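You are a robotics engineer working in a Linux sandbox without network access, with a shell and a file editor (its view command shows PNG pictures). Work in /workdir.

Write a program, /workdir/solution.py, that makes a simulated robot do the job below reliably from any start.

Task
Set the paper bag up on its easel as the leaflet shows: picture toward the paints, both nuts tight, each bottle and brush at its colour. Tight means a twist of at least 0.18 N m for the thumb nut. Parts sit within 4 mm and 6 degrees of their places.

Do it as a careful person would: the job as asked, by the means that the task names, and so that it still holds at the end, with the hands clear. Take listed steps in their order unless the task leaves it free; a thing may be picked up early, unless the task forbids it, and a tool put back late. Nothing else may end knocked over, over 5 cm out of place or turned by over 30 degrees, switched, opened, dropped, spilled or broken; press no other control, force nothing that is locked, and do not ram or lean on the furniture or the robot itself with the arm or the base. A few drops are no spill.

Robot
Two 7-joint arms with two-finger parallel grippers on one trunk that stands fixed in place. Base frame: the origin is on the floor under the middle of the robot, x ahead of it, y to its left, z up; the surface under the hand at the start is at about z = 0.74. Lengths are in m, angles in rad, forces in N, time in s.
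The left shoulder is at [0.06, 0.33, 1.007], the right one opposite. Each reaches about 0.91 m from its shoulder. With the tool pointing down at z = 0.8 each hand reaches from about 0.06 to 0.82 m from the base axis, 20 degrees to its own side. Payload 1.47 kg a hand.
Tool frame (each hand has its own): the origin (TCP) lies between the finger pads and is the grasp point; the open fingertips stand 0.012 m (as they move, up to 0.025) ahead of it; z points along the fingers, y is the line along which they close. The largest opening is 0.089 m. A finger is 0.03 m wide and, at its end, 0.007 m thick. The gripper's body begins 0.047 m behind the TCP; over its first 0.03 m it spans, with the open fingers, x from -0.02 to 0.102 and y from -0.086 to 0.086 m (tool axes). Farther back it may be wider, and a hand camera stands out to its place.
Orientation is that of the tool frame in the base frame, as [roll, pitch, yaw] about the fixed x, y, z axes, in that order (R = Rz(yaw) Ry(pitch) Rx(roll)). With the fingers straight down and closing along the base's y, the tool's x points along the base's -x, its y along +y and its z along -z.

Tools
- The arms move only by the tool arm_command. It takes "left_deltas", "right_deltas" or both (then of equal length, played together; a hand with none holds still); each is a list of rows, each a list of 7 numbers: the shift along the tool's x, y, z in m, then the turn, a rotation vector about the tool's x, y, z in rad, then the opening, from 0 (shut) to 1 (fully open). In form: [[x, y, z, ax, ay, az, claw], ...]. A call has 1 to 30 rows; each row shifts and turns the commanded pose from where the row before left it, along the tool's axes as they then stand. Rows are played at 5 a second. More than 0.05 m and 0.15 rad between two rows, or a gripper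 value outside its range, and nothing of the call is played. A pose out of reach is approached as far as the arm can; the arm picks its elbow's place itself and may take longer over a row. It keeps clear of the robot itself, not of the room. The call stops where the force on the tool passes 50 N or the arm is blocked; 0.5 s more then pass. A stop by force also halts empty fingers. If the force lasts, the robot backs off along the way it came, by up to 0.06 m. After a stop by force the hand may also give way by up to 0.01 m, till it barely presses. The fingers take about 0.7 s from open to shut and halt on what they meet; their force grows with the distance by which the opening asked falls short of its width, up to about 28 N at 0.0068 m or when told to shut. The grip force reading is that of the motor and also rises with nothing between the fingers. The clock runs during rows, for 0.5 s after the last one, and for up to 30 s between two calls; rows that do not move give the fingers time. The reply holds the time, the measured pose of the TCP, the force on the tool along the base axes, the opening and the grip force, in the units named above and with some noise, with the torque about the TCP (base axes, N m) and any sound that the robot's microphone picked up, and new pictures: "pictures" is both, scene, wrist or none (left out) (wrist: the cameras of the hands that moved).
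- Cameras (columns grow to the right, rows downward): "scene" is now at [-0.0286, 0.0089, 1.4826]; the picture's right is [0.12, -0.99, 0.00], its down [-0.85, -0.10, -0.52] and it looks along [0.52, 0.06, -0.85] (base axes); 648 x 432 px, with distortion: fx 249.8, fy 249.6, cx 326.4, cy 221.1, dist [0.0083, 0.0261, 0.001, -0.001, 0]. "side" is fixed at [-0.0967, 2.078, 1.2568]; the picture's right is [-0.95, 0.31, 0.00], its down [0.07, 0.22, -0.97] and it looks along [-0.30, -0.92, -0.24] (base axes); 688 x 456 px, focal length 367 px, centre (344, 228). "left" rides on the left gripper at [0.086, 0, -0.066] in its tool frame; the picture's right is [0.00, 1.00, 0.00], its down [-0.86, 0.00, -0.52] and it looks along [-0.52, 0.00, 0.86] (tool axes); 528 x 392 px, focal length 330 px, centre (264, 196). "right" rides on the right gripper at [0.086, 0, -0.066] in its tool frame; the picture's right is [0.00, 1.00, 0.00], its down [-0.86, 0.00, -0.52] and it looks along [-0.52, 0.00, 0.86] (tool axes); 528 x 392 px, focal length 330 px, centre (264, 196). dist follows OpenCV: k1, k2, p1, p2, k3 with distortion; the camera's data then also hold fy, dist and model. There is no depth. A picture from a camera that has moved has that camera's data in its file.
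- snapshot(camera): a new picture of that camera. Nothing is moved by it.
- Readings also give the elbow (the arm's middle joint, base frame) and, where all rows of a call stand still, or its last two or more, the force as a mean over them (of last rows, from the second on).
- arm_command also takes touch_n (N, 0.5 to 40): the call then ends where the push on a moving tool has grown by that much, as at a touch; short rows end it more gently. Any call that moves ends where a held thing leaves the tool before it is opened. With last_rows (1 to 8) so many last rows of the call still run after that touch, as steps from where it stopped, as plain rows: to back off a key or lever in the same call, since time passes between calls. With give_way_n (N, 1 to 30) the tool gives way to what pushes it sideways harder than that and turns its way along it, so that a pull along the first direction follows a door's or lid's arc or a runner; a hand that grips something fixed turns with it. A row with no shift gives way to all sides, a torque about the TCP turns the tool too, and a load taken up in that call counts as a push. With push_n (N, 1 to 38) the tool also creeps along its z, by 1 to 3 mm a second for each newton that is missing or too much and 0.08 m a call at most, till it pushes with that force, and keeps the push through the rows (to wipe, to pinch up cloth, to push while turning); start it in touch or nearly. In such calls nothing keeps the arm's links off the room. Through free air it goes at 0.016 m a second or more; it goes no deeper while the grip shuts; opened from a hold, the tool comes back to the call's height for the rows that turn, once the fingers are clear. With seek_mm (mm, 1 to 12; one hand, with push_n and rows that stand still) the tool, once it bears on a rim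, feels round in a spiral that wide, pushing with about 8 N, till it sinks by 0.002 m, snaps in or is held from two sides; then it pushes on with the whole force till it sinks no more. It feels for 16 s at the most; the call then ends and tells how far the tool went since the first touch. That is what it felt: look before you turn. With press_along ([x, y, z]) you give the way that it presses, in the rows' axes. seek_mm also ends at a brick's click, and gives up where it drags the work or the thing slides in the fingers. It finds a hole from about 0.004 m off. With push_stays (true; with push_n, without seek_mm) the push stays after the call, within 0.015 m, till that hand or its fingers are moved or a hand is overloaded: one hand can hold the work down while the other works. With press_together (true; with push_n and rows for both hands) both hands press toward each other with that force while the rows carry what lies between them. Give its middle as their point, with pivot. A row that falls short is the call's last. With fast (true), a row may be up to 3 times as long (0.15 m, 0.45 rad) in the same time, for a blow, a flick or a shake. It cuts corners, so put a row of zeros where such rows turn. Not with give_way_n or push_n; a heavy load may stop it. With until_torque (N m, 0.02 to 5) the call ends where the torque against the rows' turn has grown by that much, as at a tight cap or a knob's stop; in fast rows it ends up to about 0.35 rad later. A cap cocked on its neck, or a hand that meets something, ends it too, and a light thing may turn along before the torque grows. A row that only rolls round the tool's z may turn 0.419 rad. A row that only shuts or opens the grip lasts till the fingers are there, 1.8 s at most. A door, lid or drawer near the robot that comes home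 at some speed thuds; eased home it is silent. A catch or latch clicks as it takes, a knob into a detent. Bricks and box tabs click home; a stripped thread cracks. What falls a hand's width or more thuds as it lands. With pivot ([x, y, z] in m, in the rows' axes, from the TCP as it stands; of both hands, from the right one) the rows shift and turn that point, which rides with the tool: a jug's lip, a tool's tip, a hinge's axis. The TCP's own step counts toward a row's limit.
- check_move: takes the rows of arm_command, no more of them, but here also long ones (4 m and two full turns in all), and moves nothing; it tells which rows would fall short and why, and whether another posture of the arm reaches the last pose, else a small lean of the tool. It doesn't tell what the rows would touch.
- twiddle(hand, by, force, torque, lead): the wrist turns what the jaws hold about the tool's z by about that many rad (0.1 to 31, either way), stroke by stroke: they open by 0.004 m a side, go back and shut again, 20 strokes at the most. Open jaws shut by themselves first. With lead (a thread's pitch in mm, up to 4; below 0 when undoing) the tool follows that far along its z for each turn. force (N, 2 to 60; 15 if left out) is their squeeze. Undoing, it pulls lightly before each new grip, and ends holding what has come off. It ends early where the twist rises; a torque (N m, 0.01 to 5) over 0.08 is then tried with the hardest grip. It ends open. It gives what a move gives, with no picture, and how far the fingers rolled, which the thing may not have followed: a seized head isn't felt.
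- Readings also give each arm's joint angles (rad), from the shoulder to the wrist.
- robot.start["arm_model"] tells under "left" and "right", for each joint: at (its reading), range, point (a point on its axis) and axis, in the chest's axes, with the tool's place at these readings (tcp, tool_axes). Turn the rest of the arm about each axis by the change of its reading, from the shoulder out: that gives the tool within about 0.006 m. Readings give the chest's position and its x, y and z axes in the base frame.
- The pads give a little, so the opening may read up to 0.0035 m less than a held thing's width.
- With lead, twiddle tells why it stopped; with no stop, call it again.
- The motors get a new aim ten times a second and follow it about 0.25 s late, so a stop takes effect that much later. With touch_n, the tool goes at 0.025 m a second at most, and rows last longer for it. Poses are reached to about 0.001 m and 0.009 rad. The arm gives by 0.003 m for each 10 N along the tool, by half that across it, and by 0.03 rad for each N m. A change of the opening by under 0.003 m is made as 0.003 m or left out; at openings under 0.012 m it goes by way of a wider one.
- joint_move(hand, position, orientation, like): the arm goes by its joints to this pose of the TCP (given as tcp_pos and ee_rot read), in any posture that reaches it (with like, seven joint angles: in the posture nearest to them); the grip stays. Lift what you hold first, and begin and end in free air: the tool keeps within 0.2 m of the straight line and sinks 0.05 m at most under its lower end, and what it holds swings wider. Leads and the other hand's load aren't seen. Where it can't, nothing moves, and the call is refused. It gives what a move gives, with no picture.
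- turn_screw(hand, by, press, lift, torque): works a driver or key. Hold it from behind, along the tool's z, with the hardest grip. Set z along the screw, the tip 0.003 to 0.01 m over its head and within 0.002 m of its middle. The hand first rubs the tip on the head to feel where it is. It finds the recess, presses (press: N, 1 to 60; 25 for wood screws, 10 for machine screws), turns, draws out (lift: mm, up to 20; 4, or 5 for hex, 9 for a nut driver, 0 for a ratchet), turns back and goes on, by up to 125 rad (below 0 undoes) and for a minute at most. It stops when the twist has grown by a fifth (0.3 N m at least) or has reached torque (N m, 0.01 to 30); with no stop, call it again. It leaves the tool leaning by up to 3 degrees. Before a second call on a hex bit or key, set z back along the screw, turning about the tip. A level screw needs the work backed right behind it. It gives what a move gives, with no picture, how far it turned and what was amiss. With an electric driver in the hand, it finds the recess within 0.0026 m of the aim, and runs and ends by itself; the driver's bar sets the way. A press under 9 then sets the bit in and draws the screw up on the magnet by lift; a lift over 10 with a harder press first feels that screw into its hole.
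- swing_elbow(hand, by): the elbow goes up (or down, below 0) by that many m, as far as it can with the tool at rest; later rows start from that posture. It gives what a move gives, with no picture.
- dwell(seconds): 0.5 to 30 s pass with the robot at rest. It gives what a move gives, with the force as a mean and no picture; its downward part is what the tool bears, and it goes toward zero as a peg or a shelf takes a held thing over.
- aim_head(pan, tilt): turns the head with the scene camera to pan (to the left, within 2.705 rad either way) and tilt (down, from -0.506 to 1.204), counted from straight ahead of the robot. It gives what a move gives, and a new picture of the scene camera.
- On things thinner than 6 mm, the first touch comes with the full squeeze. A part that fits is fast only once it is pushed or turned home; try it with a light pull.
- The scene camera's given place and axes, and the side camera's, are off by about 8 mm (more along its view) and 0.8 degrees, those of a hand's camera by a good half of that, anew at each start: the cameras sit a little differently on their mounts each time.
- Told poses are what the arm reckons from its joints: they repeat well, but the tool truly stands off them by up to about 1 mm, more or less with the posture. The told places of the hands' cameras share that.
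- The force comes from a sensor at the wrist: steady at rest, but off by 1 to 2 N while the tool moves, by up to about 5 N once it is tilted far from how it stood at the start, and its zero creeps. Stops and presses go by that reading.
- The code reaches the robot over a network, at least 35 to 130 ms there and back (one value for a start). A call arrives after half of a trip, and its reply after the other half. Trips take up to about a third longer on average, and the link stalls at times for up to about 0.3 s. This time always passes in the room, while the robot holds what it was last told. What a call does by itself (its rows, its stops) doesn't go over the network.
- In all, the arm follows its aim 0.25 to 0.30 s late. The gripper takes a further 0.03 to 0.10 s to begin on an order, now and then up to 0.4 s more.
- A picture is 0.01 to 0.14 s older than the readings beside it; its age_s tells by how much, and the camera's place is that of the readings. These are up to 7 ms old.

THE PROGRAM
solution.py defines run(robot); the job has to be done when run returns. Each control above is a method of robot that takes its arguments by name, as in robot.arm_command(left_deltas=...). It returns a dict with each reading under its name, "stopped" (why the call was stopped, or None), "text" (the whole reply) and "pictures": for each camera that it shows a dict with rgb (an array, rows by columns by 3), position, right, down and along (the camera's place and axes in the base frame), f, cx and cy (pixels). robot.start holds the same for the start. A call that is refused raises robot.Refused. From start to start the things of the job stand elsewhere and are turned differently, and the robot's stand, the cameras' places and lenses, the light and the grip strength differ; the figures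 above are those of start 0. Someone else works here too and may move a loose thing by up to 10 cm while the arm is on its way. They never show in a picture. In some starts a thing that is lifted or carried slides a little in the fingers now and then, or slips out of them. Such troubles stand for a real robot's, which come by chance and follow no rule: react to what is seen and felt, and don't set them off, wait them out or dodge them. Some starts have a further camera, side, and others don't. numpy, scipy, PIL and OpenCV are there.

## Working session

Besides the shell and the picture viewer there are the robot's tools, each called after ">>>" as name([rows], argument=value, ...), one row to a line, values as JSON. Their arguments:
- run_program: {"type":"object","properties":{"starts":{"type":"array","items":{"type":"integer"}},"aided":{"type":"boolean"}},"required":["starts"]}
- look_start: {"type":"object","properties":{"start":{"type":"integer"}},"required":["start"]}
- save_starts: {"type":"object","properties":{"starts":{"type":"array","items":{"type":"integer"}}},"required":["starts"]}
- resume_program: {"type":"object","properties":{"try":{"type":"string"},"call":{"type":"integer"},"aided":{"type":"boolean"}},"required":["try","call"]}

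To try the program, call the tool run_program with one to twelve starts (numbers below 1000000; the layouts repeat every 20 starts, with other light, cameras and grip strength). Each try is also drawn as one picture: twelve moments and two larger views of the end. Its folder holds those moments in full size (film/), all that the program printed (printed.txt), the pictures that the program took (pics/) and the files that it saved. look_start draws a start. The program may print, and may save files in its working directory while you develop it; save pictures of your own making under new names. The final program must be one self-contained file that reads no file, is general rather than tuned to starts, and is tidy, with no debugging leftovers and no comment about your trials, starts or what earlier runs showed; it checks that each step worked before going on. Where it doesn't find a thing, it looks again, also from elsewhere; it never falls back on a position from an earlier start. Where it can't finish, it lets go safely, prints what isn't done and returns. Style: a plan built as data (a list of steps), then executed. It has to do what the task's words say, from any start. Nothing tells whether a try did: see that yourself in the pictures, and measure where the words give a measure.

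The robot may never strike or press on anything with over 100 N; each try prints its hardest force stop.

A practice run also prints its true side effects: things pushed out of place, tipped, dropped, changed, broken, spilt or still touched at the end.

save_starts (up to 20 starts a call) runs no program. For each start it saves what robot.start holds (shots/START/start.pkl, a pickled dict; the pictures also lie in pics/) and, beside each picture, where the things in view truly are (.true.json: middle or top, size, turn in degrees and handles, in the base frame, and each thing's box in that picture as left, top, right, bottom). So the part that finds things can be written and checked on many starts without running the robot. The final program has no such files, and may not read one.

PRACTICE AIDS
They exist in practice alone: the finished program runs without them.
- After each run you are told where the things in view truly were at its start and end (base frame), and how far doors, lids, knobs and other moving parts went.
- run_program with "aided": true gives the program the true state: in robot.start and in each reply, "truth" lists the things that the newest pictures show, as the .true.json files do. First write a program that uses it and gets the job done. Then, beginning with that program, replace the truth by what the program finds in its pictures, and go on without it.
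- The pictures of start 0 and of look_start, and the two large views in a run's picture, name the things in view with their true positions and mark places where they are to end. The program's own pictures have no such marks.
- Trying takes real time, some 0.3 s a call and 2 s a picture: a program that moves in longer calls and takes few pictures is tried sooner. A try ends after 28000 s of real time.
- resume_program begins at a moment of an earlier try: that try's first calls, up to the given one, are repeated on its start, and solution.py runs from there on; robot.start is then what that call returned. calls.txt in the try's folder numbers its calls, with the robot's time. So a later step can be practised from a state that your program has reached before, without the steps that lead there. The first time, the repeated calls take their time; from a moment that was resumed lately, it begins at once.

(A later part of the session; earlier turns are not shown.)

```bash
        spread = (frame[:3, :3] @ np.c_[np.eye(3), np.radians(lever)])[:2]
        return np.sqrt(np.linalg.eigvalsh(spread @ covariance @ spread.T).max()) if shown else np.inf

    def lower_into(self, arm, place):
        """Brings the held part over its place, feels it in, and lets go."""
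        part, helper = arm.held, self.other(arm)
        first, later = (2, 0.8, 1.5, 0.3, 1.5, 0.3), (1.1, 0.6, 0.7, 0.2, 1.1, 0.2)

        def over(height, aside=(0, 0)):
            return shift(*aside, height) @ place.pose()

        def height():
            return part.pose[2, 3] - place.pose()[2, 3]

        for _ in range(4):
            off = untwist(inv(over(place.clear)) @ part.pose)
            arm.travel(over(place.clear) @ inv(part.local), self.obstacles(arm))
            unsure = self.measure_held(arm, place, first)
            if unsure > 0.8 and place.depth and helper.parked:
                self.watch(arm, place)
                unsure = self.measure_held(arm, place, first)
            off = untwist(inv(over(place.clear)) @ part.pose)
            if norm(off[:2]) < 4 and norm(off[3:]) < 3 and abs(off[2]) < 5:
                break
            if self.choose_place(arm, part, [place]) is None:
                raise Trouble(f'the {part.name} has slid too far in the fingers')
        self.steer(arm, over(place.clear - 2), 3)
        offsets = iter(FEEL)
        for attempt in range(len(FEEL) if place.depth else 0):
            aside = next(offsets)
            if self.steer(arm, over(place.depth + 3, aside), 3, touch_n=3):
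                self.steer(arm, raised(part.pose, 5), 3)
            if attempt % 3 == 0:
                if attempt and helper.parked:
                    self.watch(arm, place)
                before = (inv(place.pose()) @ part.pose)[:2, 3]
                self.measure_held(arm, place, later)
                if norm((inv(place.pose()) @ part.pose)[:2, 3] - before) > 1:
                    offsets = iter(FEEL)
                    aside = next(offsets)
                self.steer(arm, over(place.depth + 1.5, aside), 1.5, touch_n=3)
            if not self.steer(arm, over(place.depth - 4, aside), 1, touch_n=3) or height() < place.depth - 3:
                break
            self.steer(arm, raised(part.pose, 6), 3)
        else:
            aside = 0, 0
            if place.depth:
                self.steer(arm, over(place.clear), 10)
                raise Trouble(f'the {part.name} does not go in')
        for _ in range(4):
            if height() < 5 or not self.steer(arm, over(3, aside), 4, touch_n=6):
                self.steer(arm, over(-3, aside), 1, touch_n=3)
            if height() < 3:
                break
            aside = aside + 0.5 * unit(arm.force[:2])
            self.steer(arm, over(height() + 4, aside), 2)
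        self.let_go(arm, place.final)

    def let_go(self, arm, on_easel):
        """Opens the fingers and draws the hand off the part."""
        part, hold = arm.held, arm.held.local
        arm.glide(raised(arm.pose, 0.8), 2)
        arm.held = None
        part.put(part.pose, self.base if on_easel else None)
        arm.grip(arm.opening + 9)
        self.back_off(arm, self.retreats(part, arm.aim, hold))

    def back_off(self, arm, goals):
        planes = self.obstacles(arm)
        ways = [between(arm.aim, goal, 10, 5) for goal in goals]
        ways = [way[:max(1, np.argmin(np.r_[arm.posture(way).slack > 4, False]))] for way in ways]
        arm.play(max(ways, key=lambda way: min(arm.clearance(way, planes).min(), 3) + len(way) / 4))

    def in_place(self, part, views, pose):
        """Whether the pictures show the part at this pose on the easel."""
        spread = (1.1, 1.1, 1.1, 1.1, 1.1, 1.5)
        _, shown = self.gauge(part, views, shift(*part.middle), spread)
        off = norm(part.middle - carry(pose, part.shape.middle)[0])
        tilt = angle_between(part.pose[:3, 2], Z)
        turned = min(abs(heading(inv(pose @ turn(Z, yaw)) @ part.pose)) for yaw in part.kind.yaws)
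        return shown and off < 3.5 and tilt < 5 and (part.kind.round or turned < 5)

    def confirm(self, arm, part, pose):
        """Checks by sight that the part sits at this pose, from where the hand is or else from the front."""
        if self.in_place(part, [self.photo(each) for each in self.arms if not each.parked], pose):
            return True
        self.park(self.other(arm))
        part.put(pose @ turn(Z, min(part.kind.yaws, key=lambda yaw: abs(heading(inv(pose @ turn(Z, yaw)) @ part.pose)))), self.base)
        return self.in_place(part, [self.look(arm, part.middle, 230, rotate(self.base.pose, X - 0.8 * Z))], pose)

    def install(self, name):
        """Brings a part to its place, by way of a spare place if it cannot be held suitably at once."""
        part = self.parts[name]
        for _ in range(3):
            if part.seated:
                return
            if part.local is None:
                self.find(part)
            if not isinstance(part.parent, Arm):
                choice = self.choose_grip(part, self.seats(part)) or self.choose_grip(part, self.spare_places(part))
                if choice is None:
                    raise Trouble(f'the {name} cannot be gripped where it is')
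                self.pick(choice[0], part, choice[1])
            arm = part.parent
            place = self.choose_place(arm, part, self.seats(part)) or self.choose_place(arm, part, self.spare_places(part))
            if place is None:
                raise Trouble(f'the {name} cannot be set down as it is held')
            self.lower_into(arm, place)
            if place.final:
                part.seated = self.confirm(arm, part, self.seat(part))
            if not part.seated:
                near = part.middle
                part.put(None)
                self.find(part, near)
        if not part.seated:
            raise Trouble(f'the {name} is not in its place')

    def choose_stroke(self, part):
        """The arm and the row of poses with which the nut is best turned clockwise."""
        foot = self.seat(part)[:3, 3] - NUT_RISE * Z
        options = []
        for arm, pitch in product(self.arms, (0, 10, -10, 18, -18, 26, -26)):
            slant, aside = np.radians(abs(pitch)), -pitch / 4.5
            depth = (4.5 - (15 - abs(aside)) * np.sin(slant)) / np.cos(slant)
            grip = turn(Y, -pitch) @ DOWN @ shift(aside, 0, depth - fingertip(27))
            tools = np.array([shift(*foot + 7 * Z) @ turn(Z, -yaw) @ grip for yaw in range(0, 720, 15)])
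            costs = arm.strain(tools) + self.room_cost(part, tools, [27, 37])
            smooth = abs(np.diff(arm.posture(tools).roll)) < 60
            for first, steps in product(range(24), (12, 8, 6, 4)):
                if smooth[first:first + steps].all():
                    cost = (costs[first:first + steps + 1].max() + arm.strain(raised(tools[first], 22)) / 4 + 12 / steps
                            + abs(pitch) / 10 + arm.parked)
                    options.append((cost, arm, tools[first], 15 * steps))
        cost, arm, start, sweep = min(options, key=lambda option: option[0])
        if cost == np.inf:
            raise Trouble(f'the {part.name} cannot be turned')
        return arm, start, sweep

    def tighten(self, name):
        """Screws a nut down stroke by stroke, until the wrist feels the twist that is asked for."""
        part = self.parts[name]
        if part.tight:
            return
        self.install(name)
        arm, start, sweep = self.choose_stroke(part)
        self.park(self.other(arm))
        arm.jaws = 42
        arm.travel(raised(start, 22), self.obstacles(arm))
        view = self.photo(arm)
        self.gauge(part, [view], shift(*part.middle), (1, 1, 2, 0.5, 0.5, 0.5))
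        told = view.told @ arm.mount.local @ inv(view.camera)
        axis = carry(told, part.middle)[0] * [1, 1, 0]
        start = shift(*axis - self.seat(part)[:3, 3] * [1, 1, 0]) @ start

        def stroke(angles):
            return [shift(*axis - NUT_PITCH * angle / 360 * Z) @ turn(Z, -angle) @ shift(*-axis) @ start for angle in angles]

        arm.glide(start, 3, touch_n=4)
        turned, firm = 0, False
        try:
            while not part.tight:
                if turned > 360 * (NUT_RISE / NUT_PITCH + 3):
                    raise Trouble(f'the {name} does not get tight')
                arm.play(stroke([0]))
                arm.grip(0)
                if not 22 < arm.opening < 30:
                    raise Trouble(f'the fingers missed the {name}')
                before = arm.pose
                angles = np.arange(1.5, 45.1, 1.5) if firm else np.arange(7.5, sweep + 1, 7.5)
                stopped = arm.play(stroke(angles), until_torque=NUT_TORQUE if firm else 0.16)
                went = -heading(arm.pose @ inv(before)) % 360 if stopped else angles[-1]
                went = 0 if went > angles[-1] + 20 else went
                turned += went
                part.tight, firm = firm and stopped, stopped
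                arm.jaws = 37
                arm.play([arm.aim] * 2 + stroke(np.linspace(went, 0, int(went / 20) + 2)[1:] if not part.tight else [went]), fast=True)
        finally:
            arm.grip(40)
            self.back_off(arm, [raised(arm.aim, 40), arm.aim @ shift(z=-40)])
        down = raised(self.seat(part), -NUT_RISE)
        part.put(down, self.base)
        if not self.confirm(arm, part, down):
            part.tight = False
            raise Trouble(f'the {name} is not down on the bar')

    def inspect(self):
        """Looks the finished easel over from the front."""
        self.park(self.left)
        target = carry(self.base.pose, (0, 0, 120))[0]
        views = [self.look(self.right, target, 330, rotate(self.base.pose, X + aside * Y - 0.7 * Z)) for aside in (0.5, -0.1)]
        for part in self.parts.values():
            pose = raised(self.base.pose @ part.place, -NUT_RISE * part.tight)
            if part.seated and not self.in_place(part, views, pose):
                print(f'The {part.name} does not show at its place.')

    def recover(self):
        """After a trouble: gets both hands free of whatever they touch."""
        for arm in self.arms:
            if not arm.parked and self.board.local is not None and arm.clearance(arm.pose[None], self.obstacles(arm))[0] < 5:
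                if not arm.held:
                    arm.grip(max(arm.opening + 8, 30))
                self.back_off(arm, [raised(arm.aim, 40), arm.aim @ shift(z=-40)])

    def finish(self):
        """Puts down what is still held and takes both hands clear."""
        for arm in self.arms:
            if arm.held:
                place = self.choose_place(arm, arm.held, self.spare_places(arm.held))
                if place:
                    self.lower_into(arm, place)
                else:
                    arm.glide(raised(arm.pose, self.board.pose[2, 3] - 15 - carry(arm.held.pose, arm.held.shape.corners)[:, 2].min()), 5, touch_n=4)
                    self.let_go(arm, False)
            self.park(arm)


# ------------------------------------------------------------------ the plan

def step(title, action, *arguments, after=None):
    return SimpleNamespace(title=title, action=action, arguments=arguments, after=after)


PLAN = [
    step('find the easel', Job.find_easel),
    step('survey the left side', Job.survey, 'left', after='find the easel'),
    step('survey the right side', Job.survey, 'right', after='survey the left side'),
    step('find the parts', Job.take_stock, after='survey the right side'),
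    step('stand the right upright', Job.install, 'right upright', after='find the parts'),
    step('stand the left upright', Job.install, 'left upright', after='stand the right upright'),
    step('slide the bag in', Job.install, 'bag', after='stand the left upright'),
    step('lay the bar on', Job.install, 'bar', after='slide the bag in'),
    step('screw on the left nut', Job.tighten, 'left nut', after='lay the bar on'),
    step('screw on the right nut', Job.tighten, 'right nut', after='lay the bar on'),
    step('stand the red bottle', Job.install, 'red bottle', after='find the parts'),
    step('stand the green bottle', Job.install, 'green bottle', after='find the parts'),
    step('stand the black brush', Job.install, 'black brush', after='find the parts'),
    step('stand the blue brush', Job.install, 'blue brush', after='find the parts'),
    step('look the easel over', Job.inspect, after='find the parts'),
    step('take the hands clear', Job.finish),
]
ATTEMPTS = 5


def run(robot):
    job, done = Job(robot), {None}
    for each in PLAN:
        for _ in range(ATTEMPTS if each.after in done else 0):
            try:
                job.recover()
                each.action(job, *each.arguments)
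            except (Trouble, robot.Refused) as trouble:
                print(f'Trying to {each.title}: {trouble}')
            else:
                done.add(each.title)
                break
    undone = [each.title for each in PLAN if each.title not in done]
    print('Not done: ' + ', '.join(undone) + '.' if undone else 'The easel is set up.')
EOF
python - <<'EOF'
s=open('/workdir/src/b_kit.py').read()
a=s.index('class Part(Body):')
s=s[:a]+'''class Part(Body):
    """A part with its place on the base, the heights over that at which it enters and is clear, and its rack."""

    def __init__(self, name, sort, place, depth, clear, rack=None):
        super().__init__(sort.shape)
        self.name, self.kind, self.place, self.depth, self.clear = name, sort, shift(*place), depth, clear
        self.rack = rack and shift(*rack, RACK_FLOOR)
        self.seated = self.tight = False


def kit():
    well, groove = BASE_TOP - WELL_FLOOR, POST_TOP - BASE_TOP
    nut_z, stud = POST_TOP + BAR_THICKNESS + NUT_RISE, STUD_HEIGHT - BAR_THICKNESS - NUT_RISE
    parts = [Part('right upright', upright(), (POST_X, -POST_Y, WELL_FLOOR), well, well + 14, (-35, 235)),
             Part('left upright', upright(), (POST_X, POST_Y, WELL_FLOOR), well, well + 14, (-35, 325)),
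             Part('bag', bag(), (POST_X, 0, BASE_TOP), groove, groove + STUD_HEIGHT + 10, (71, 280)),
             Part('bar', bar(), (POST_X, 0, POST_TOP), STUD_HEIGHT, 53),
             Part('left nut', nut(), (POST_X, POST_Y, nut_z), stud, stud + 14),
             Part('right nut', nut(), (POST_X, -POST_Y, nut_z), stud, stud + 14)]
    parts += [Part(f'{colour} bottle', bottle(colour), (WELL_X, WELLS[colour][0], WELL_FLOOR), well, well + 14)
              for colour in ('red', 'green')]
    parts += [Part(f'{colour} brush', brush(colour), (WELL_X, WELLS[colour][0], WELL_FLOOR), well, well + 14, (70, y))
              for colour, y in (('black', -315), ('blue', -235))]
    return {part.name: part for part in parts}


'''
s=s.replace("POST_HEIGHT, STUD_HEIGHT, BAR_THICKNESS, NUT_HEIGHT = 191, 21, 10, 14","POST_HEIGHT, STUD_HEIGHT, BAR_THICKNESS, NUT_HEIGHT, NUT_RISE = 191, 21, 10, 14, 6")
s=s.replace("def kind(shape, grips, rests, rack_depth=0, yaws=(0, 180), flips=False):\n    \"\"\"A kind of part: how it can be held and lie, which turns about z leave it alike, and if it has a top.\"\"\"\n    return SimpleNamespace(shape=shape, grips=grips, rests=np.array(rests), yaws=yaws, flips=flips,\n                           round=yaws is ALL_ROUND)",
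'''class Kind:
    """A kind of part: how it can be held and lie, which turns about z leave it alike, and if it can be flipped."""

    def __init__(self, shape, grips, rests, yaws=(0, 180), flips=False):
        self.shape, self.grips, self.rests, self.yaws, self.flips = shape, grips, np.array(rests), yaws, flips
        self.round = yaws is ALL_ROUND''')
s=s.replace("return kind(","return Kind(")
open('/workdir/src/b_kit.py','w').write(s)
EOF
cat > mock.py <<'EOF'
"""kinematic mock with truth for perception: checks planning on all layouts"""
from dv import *
import dv
class Refused(Exception): pass
class Mock:
    Refused=Refused
    def __init__(s,n):
        s.start=pk.start(n); s.n=n; s.time=0; s.calls=0; s.T={};s.o={};s.q={}
        for side in('left','right'):
            a=Arm(s,side); s.T[side]=a.pose; s.o[side]=a.opening; s.q[side]=a.roll
        s.model={side:Arm(s,side) for side in s.T}; s.width=None; s.turned=0
    def reply(s,stopped=None):
        r={'stopped':stopped,'text':stopped or ''}
        for side,T in s.T.items():
            at=s.model[side].posture(T)
            r.update({side+'_tcp_pos':T[:3,3]/1000,side+'_ee_rot':Rotation.from_matrix(T[:3,:3]).as_euler('xyz'),side+'_opening':s.o[side]/1000,side+'_elbow':at.elbow/1000,side+'_wrist_force':[0,0,0],side+'_joint angles':[0]*6+[np.radians(at.roll)]})
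        return r
    def arm_command(s,**k):
        side='left' if 'left_deltas' in k else 'right'; rows=np.array(k[side+'_deltas']); assert 1<=len(rows)<=30
        lim=3 if k.get('fast') else 1
        assert norm(rows[:,:3],axis=1).max()<=0.05*lim and norm(rows[:,3:6],axis=1).max()<=0.15*lim and 0<=rows[:,6].min() and rows[:,6].max()<=1,rows
        s.calls+=1; s.time+=0.7+0.2*len(rows); stop=None
        for r in rows:
            s.T[side]=s.T[side]@twist([*r[:3]*1000,*np.degrees(r[3:6])]); s.o[side]=r[6]*89 if r[6]>0 else s.width-1
            if 'until_torque' in k:
                s.turned+=np.degrees(norm(r[3:6]))
                if s.turned>2200: stop='the torque grew; now the measured'; break
        return s.reply(stop)
    def check_move(s,**k): return {'text':'ok'}
    def swing_elbow(s,**k): print('   swing'); return s.reply()
def true_poses(n):
    B=shift(*pk.basepos(n)*1000,749); out={}; nuts=['left nut','right nut']
    for t in pk.truth(n):
        c=np.array(t['centre'])*1000
        if 'slotted' in t['name']: out['bar']=shift(*c)@turn(Z,t['yaw']+90)@shift(z=-5)
        if 'bottle' in t['name']: out['red bottle' if 'red' in t['name'] else 'green bottle']=shift(*c)@(turn(Z,-90)@turn(Y,90) if t['tilt']>45 else EYE)@shift(z=-50)
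        if 'nut' in t['name'] and nuts: out[nuts.pop(0)]=shift(*c)@turn(Z,180 if t['tilt']<80 else t['yaw']+90)@turn(Y,t['tilt'])@shift(z=-7)
    return B,out
def desc(arm,T):
    at=arm.posture(T); return f"{arm.side[0]} tilt {angle_between(T[:3,2],-Z):.0f} cam {np.round((T[:3,:3]@X),1)} slack {at.slack:.0f} roll {at.roll:.0f} bend {at.bend:.0f}"
def go(n,verbose=True):
    robot=Mock(n); B,poses=true_poses(n)
    class J(Job):
        def photo(s,arm=None): return SimpleNamespace(told=EYE,camera=EYE)
        def find_easel(s): s.base.put(B); s.board.put(B)
        def survey(s,side):
            arm=getattr(s,side); s.park(s.other(arm))
            for spot,d,yaw,slant in [((0,0),270,y,sl) for y,sl in ((0, 38), (90, 12), (180, 0), (270, 32))]+[((-60,arm.sign*290),340,y,sl) for y,sl in((270, 5), (90, 25), (20, 38))]:
                s.look_over(arm,spot,d,yaw,slant)
                if verbose>1: print('  look',desc(arm,arm.pose),arm.pose[:3,3].round(),round(robot.time))
        def take_stock(s):
            for p in s.parts.values():
                if p.rack is not None: p.put(B@p.rack)
                elif p.name in poses: p.put(poses[p.name])
                else: p.put(B@shift(-140,-150-60*('left' in p.name))); print('  made up',p.name)
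            s.keep_out=s.keep_out[1:]
        def resight(s,p,v): return True
        def gauge(s,*a): return np.eye(6)*1e-6,True
        def find(s,part,near=None): part.put(part.last)
        def let_go(s,arm,e):
            p=arm.held; Job.let_go(s,arm,e); p.last=raised(p.pose,2.2); p.put(p.last,p.parent)
        def pick(s,arm,part,grip):
            robot.width=grip.width; print(f'  {part.name}: pick',desc(arm,part.pose@grip.tool),'at',carry(grip.tool,[0,0,fingertip(grip.width)])[0].round(),'w',grip.width,f'{time.time()-t0:.0f}s'); Job.pick(s,arm,part,grip)
        def lower_into(s,arm,place):
            p=arm.held; hid=s.placing_strain(arm,p,p.local[None],place)[0]-max(arm.strain(place.pose()@inv(p.local)),arm.strain(raised(place.pose()@inv(p.local),place.clear+5)))
            print('      place',desc(arm,raised(place.pose()@inv(p.local),place.clear)),'final' if place.final else 'SPARE','HIDDEN' if hid>1 else '',round(float(s.placing_room(p,p.local,arm.opening+1,place)),1)); s.hid=hid>1; Job.lower_into(s,arm,place)
        def measure_held(s,arm,place,spread): return 1 if s.hid else 0
        def watch(s,arm,place): Job.watch(s,arm,place); h=s.other(arm); print('      watch',desc(h,h.pose),'along',(h.pose@LENS)[:3,2].round(1))
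        def choose_stroke(s,part):
            r=Job.choose_stroke(s,part); robot.turned=0; robot.width=27; print('      stroke',desc(r[0],r[1]),r[2]); return r
    for st in PLAN: st.action=getattr(J,st.action.__name__)
    dv.Job=J; t0=time.time(); run(robot); dv.Job=Job
    print('start',n,'robot time',round(robot.time),'calls',robot.calls,'cpu',round(time.time()-t0))
if __name__=='__main__':
    for n in map(int,sys.argv[2:]): print('=== start',n,pk.basepos(n)); go(n,int(sys.argv[1]))
EOF
OMP_NUM_THREADS=1 python mock.py 2 12 7
```

```text
=== start 12 [0.48 0.05]
  look l tilt 0 cam [-1.  0. -0.] slack 221 roll -142 bend 59 [424.  46. 944.] 5
  look l tilt 18 cam [-0.  -1.   0.3] slack 219 roll -73 bend 51 [478.  46. 953.] 8
  look l tilt 18 cam [1.  0.  0.3] slack 242 roll 48 bend 42 [478.  46. 953.] 12
  look l tilt 0 cam [-0.  1. -0.] slack 207 roll 119 bend 60 [478. 100. 944.] 15
  look l tilt 18 cam [0.  1.  0.3] slack 266 roll 102 bend 74 [ 418.  352. 1021.] 17
  look l tilt 0 cam [ 0. -1. -0.] slack 269 roll -77 bend 69 [ 418.  246. 1004.] 23
  look l tilt 0 cam [-0.9 -0.5  0. ] slack 329 roll -142 bend 75 [ 340.  291. 1004.] 25
  look r tilt 0 cam [-1. -0. -0.] slack 165 roll -134 bend 62 [424.  46. 944.] 32
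  look r tilt 18 cam [-0.   1.   0.3] slack 177 roll -63 bend 50 [478.  46. 953.] 35
  look r tilt 18 cam [1.  0.  0.3] slack 183 roll 56 bend 47 [478.  46. 953.] 38
  look r tilt 0 cam [ 0. -1. -0.] slack 161 roll 128 bend 62 [478.  -8. 944.] 41
  look r tilt 18 cam [-0.  -1.   0.3] slack 244 roll 115 bend 79 [ 418. -260. 1021.] 44
  look r tilt 0 cam [-0.  1. -0.] slack 244 roll -64 bend 69 [ 418. -154. 1004.] 49
  look r tilt 0 cam [-0.9  0.5 -0. ] slack 312 roll -125 bend 72 [ 340. -199. 1004.] 52
  right upright: pick l tilt 0 cam [-0. -1.  0.] slack 293 roll -83 bend 57 at [  0.   0. 157.] w 24 1s
      place l tilt 0 cam [-0. -1.  0.] slack 104 roll -52 bend 71 final  0.1
  left upright: pick l tilt 0 cam [-0. -1.  0.] slack 294 roll -96 bend 57 at [  0.   0. 157.] w 24 1s
      place l tilt 0 cam [-0. -1.  0.] slack 174 roll -65 bend 65 final  0.2
  bag: pick l tilt 10 cam [-0.  -1.   0.2] slack 201 roll -100 bend 59 at [ -0.  -2. 151.] w 5 1s
      place l tilt 10 cam [-0.  -1.   0.2] slack 66 roll -62 bend 90 final  0.2
  bar: pick l tilt 0 cam [-0. -1.  0.] slack 431 roll -89 bend 24 at [0. 0. 2.] w 28 1s
      place l tilt 0 cam [-0. -1.  0.] slack 117 roll -58 bend 76 final  0.5
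  left nut: pick l tilt 0 cam [-0.5 -0.9  0. ] slack 214 roll -57 bend 36 at [4. 6. 2.] w 27 2s
      place l tilt 0 cam [-0. -1.  0.] slack 154 roll -64 bend 71 final  0.8
      stroke l tilt 0 cam [-0.3  1.   0. ] slack 168 roll 130 bend 67 180
  right nut: pick l tilt 0 cam [0.5 0.9 0. ] slack 50 roll 129 bend 58 at [-4. -6.  2.] w 27 3s
      place l tilt 0 cam [-0.  1.  0.] slack 92 roll 128 bend 76 final  0.8
      stroke l tilt 0 cam [-0.  1.  0.] slack 99 roll 128 bend 73 180
  red bottle: pick l tilt 10 cam [ 0.9 -0.5  0.2] slack 80 roll 35 bend 51 at [ 1. -1. 81.] w 25.5 5s
      place l tilt 10 cam [0.9 0.5 0.2] slack 298 roll 67 bend 44 final  0.5
  green bottle: pick r tilt 10 cam [-0.9  0.5 -0.2] slack 337 roll -107 bend 37 at [ 1. -1. 81.] w 25.5 7s
      place r tilt 10 cam [-1.   0.  -0.2] slack 171 roll -124 bend 48 final  0.4
  black brush: pick r tilt 10 cam [-0.9  0.5 -0.2] slack 256 roll -133 bend 37 at [ 2. -1. 90.] w 12 8s
      place r tilt 10 cam [-1.   0.  -0.2] slack 235 roll -131 bend 44 final  0.5
  blue brush: pick r tilt 10 cam [-0.9  0.5 -0.2] slack 234 roll -123 bend 41 at [ 1. -0. 96.] w 12 9s
      place r tilt 10 cam [-0.5  0.9 -0.2] slack 220 roll -74 bend 57 final  1.2
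The easel is set up.
start 12 robot time 667 calls 300 cpu 9
=== start 7 [ 0.68 -0.05]
  look l tilt 18 cam [-1.  -0.  -0.3] slack 122 roll -131 bend 46 [576. -54. 919.] 6
  look l tilt 18 cam [-0.  -1.   0.3] slack 58 roll -64 bend 55 [651. -62. 950.] 9
  look l tilt 36 cam [0.8 0.  0.6] slack 130 roll 66 bend 34 [625. -54. 944.] 12
  look l tilt 18 cam [ 0.   1.  -0.2] slack 129 roll 117 bend 41 [635.  25. 928.] 16
  look l tilt 18 cam [0.  1.  0.3] slack 84 roll 108 bend 82 [ 618.  252. 1021.] 18
  look l tilt 0 cam [ 0. -1. -0.] slack 82 roll -72 bend 76 [ 618.  146. 1004.] 23
  look l tilt 0 cam [-0.9 -0.5  0. ] slack 160 roll -134 bend 70 [ 540.  191. 1004.] 26
  look r tilt 18 cam [-1.   0.  -0.3] slack 184 roll -140 bend 39 [576. -54. 919.] 32
  look r tilt 18 cam [0.  1.  0.3] slack 49 roll -77 bend 69 [678. -54. 953.] 36
  look r tilt 18 cam [1.  0.  0.3] slack 90 roll 32 bend 50 [678. -54. 953.] 39
  look r tilt 0 cam [ 0. -1. -0.] slack 40 roll 110 bend 76 [ 678. -108.  944.] 42
  look r tilt 18 cam [-0.  -1.   0.3] slack 103 roll 99 bend 77 [ 618. -360. 1021.] 45
  look r tilt 0 cam [-0.  1.  0.] slack 104 roll -82 bend 74 [ 618. -254. 1004.] 50
  look r tilt 0 cam [-0.9  0.5 -0. ] slack 176 roll -146 bend 69 [ 540. -299. 1004.] 53
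  right upright: pick r tilt 40 cam [-0.  -0.8 -0.6] slack 37 roll 98 bend 49 at [ 0. 12. 96.] w 24 0s
      place r tilt 40 cam [-0.  -0.8 -0.6] slack 59 roll 77 bend 68 final  1.1
  left upright: pick l tilt 20 cam [ 0.9 -0.   0.3] slack 200 roll 9 bend 33 at [  6.  -0. 158.] w 24 0s
      place l tilt 20 cam [ 0.9 -0.   0.3] slack 48 roll 33 bend 57 final  0.1
Trying to slide the bag in: the bag cannot be gripped where it is
Trying to slide the bag in: the bag cannot be gripped where it is
Trying to slide the bag in: the bag cannot be gripped where it is
Trying to slide the bag in: the bag cannot be gripped where it is
Trying to slide the bag in: the bag cannot be gripped where it is
  red bottle: pick r tilt 10 cam [ 0.9 -0.5  0.2] slack 130 roll 32 bend 40 at [ 2. -1. 48.] w 32 1s
      place r tilt 10 cam [0.9 0.5 0.2] slack 68 roll 3 bend 52 final  0.4
  green bottle: pick r tilt 10 cam [ 0.9 -0.5  0.2] slack 124 roll 45 bend 46 at [ 1. -1. 81.] w 25.5 2s
      place r tilt 10 cam [ 0.9 -0.5  0.2] slack 69 roll 66 bend 61 final  0.5
  black brush: pick r tilt 10 cam [ 0.9 -0.5  0.2] slack 68 roll 31 bend 54 at [ 2. -1. 90.] w 12 2s
      place r tilt 10 cam [0.9 0.5 0.2] slack 128 roll -11 bend 49 final  0.4
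  blue brush: pick r tilt 20 cam [-0.5 -0.8 -0.3] slack 72 roll 106 bend 53 at [ 2.  3. 91.] w 12 3s
      place r tilt 20 cam [-0.5 -0.8 -0.3] slack 160 roll 118 bend 43 final  0.3
Not done: slide the bag in, lay the bar on, screw on the left nut, screw on the right nut.
start 7 robot time 253 calls 119 cpu 3
```

```bash
cd /workdir; ls -la . src dev runs; wc -l src/*.py
```

```text
.:
total 88
drwxr-xr-x  9 agent agent 4096 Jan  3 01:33 .
drwxr-xr-x 22 root  root  4096 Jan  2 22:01 ..
drwxr-xr-x  2 agent agent 4096 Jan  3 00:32 dev
-rw-r--r--  1 agent agent 4920 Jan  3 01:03 dims.py
-rw-r--r--  1 agent agent  987 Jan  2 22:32 dump.py
-rw-r--r--  1 agent agent 1092 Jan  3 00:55 dv.py
-rw-r--r--  1 agent agent 5155 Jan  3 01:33 mock.py
-rw-r--r--  1 agent agent  808 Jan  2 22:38 mont.py
drwxr-xr-x  2 agent agent 4096 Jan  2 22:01 pics
-rw-r--r--  1 agent agent 1476 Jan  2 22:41 pk.py
drwxr-xr-x 12 agent agent 4096 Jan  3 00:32 runs
drwxr-xr-x 22 agent agent 4096 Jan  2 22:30 shots
-rw-r--r--  1 agent agent 5482 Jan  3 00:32 solution.py
drwxr-xr-x  2 agent agent 4096 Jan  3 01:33 src
drwxr-xr-x  3 agent agent 4096 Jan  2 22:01 start0
-rw-r--r--  1 agent agent 1699 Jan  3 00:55 t1.py
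-rw-r--r--  1 agent agent 2533 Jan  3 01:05 t2.py
-rw-r--r--  1 agent agent  483 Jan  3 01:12 t3.py
drwxr-xr-x  2 agent agent 4096 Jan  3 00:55 v

dev:
total 48
drwxr-xr-x 2 agent agent 4096 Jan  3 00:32 .
drwxr-xr-x 9 agent agent 4096 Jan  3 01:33 ..
-rw-r--r-- 1 agent agent  491 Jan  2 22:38 e1.py
-rw-r--r-- 1 agent agent 1137 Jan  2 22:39 e2.py
-rw-r--r-- 1 agent agent 1326 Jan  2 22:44 e3.py
-rw-r--r-- 1 agent agent 1997 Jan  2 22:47 e4.py
-rw-r--r-- 1 agent agent 3262 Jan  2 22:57 e5.py
-rw-r--r-- 1 agent agent 2645 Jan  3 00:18 e6.py
-rw-r--r-- 1 agent agent 1788 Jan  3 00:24 e7.py
-rw-r--r-- 1 agent agent 1927 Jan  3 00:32 e8.py
-rw-r--r-- 1 agent agent 2639 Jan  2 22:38 lib0.py
-rw-r--r-- 1 agent agent 3555 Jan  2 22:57 lib1.py

runs:
total 48
drwxr-xr-x 12 agent agent 4096 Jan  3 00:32 .
drwxr-xr-x  9 agent agent 4096 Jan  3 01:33 ..
drwxr-xr-x  4 agent agent 4096 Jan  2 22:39 002_start11
drwxr-xr-x  4 agent agent 4096 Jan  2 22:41 003_start16
drwxr-xr-x  4 agent agent 4096 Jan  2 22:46 004_start16
drwxr-xr-x  4 agent agent 4096 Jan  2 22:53 005_start16
drwxr-xr-x  4 agent agent 4096 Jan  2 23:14 006_start12
drwxr-xr-x  4 agent agent 4096 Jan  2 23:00 006_start2
drwxr-xr-x  4 agent agent 4096 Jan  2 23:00 006_start22
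drwxr-xr-x  4 agent agent 4096 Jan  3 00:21 007_start12
drwxr-xr-x  4 agent agent 4096 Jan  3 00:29 008_start12
drwxr-xr-x  4 agent agent 4096 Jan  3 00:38 009_start12

src:
total 100
drwxr-xr-x 2 agent agent  4096 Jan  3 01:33 .
drwxr-xr-x 9 agent agent  4096 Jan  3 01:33 ..
-rw-r--r-- 1 agent agent  8654 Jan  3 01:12 a_geom.py
-rw-r--r-- 1 agent agent  9406 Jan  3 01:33 b_kit.py
-rw-r--r-- 1 agent agent 12890 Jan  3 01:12 c_vision.py
-rw-r--r-- 1 agent agent  9496 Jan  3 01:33 d_arm.py
-rw-r--r-- 1 agent agent 16092 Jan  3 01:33 e_see.py
-rw-r--r-- 1 agent agent 23321 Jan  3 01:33 f_job.py
  225 src/a_geom.py
  169 src/b_kit.py
  227 src/c_vision.py
  168 src/d_arm.py
  299 src/e_see.py
  439 src/f_job.py
 1527 total
```

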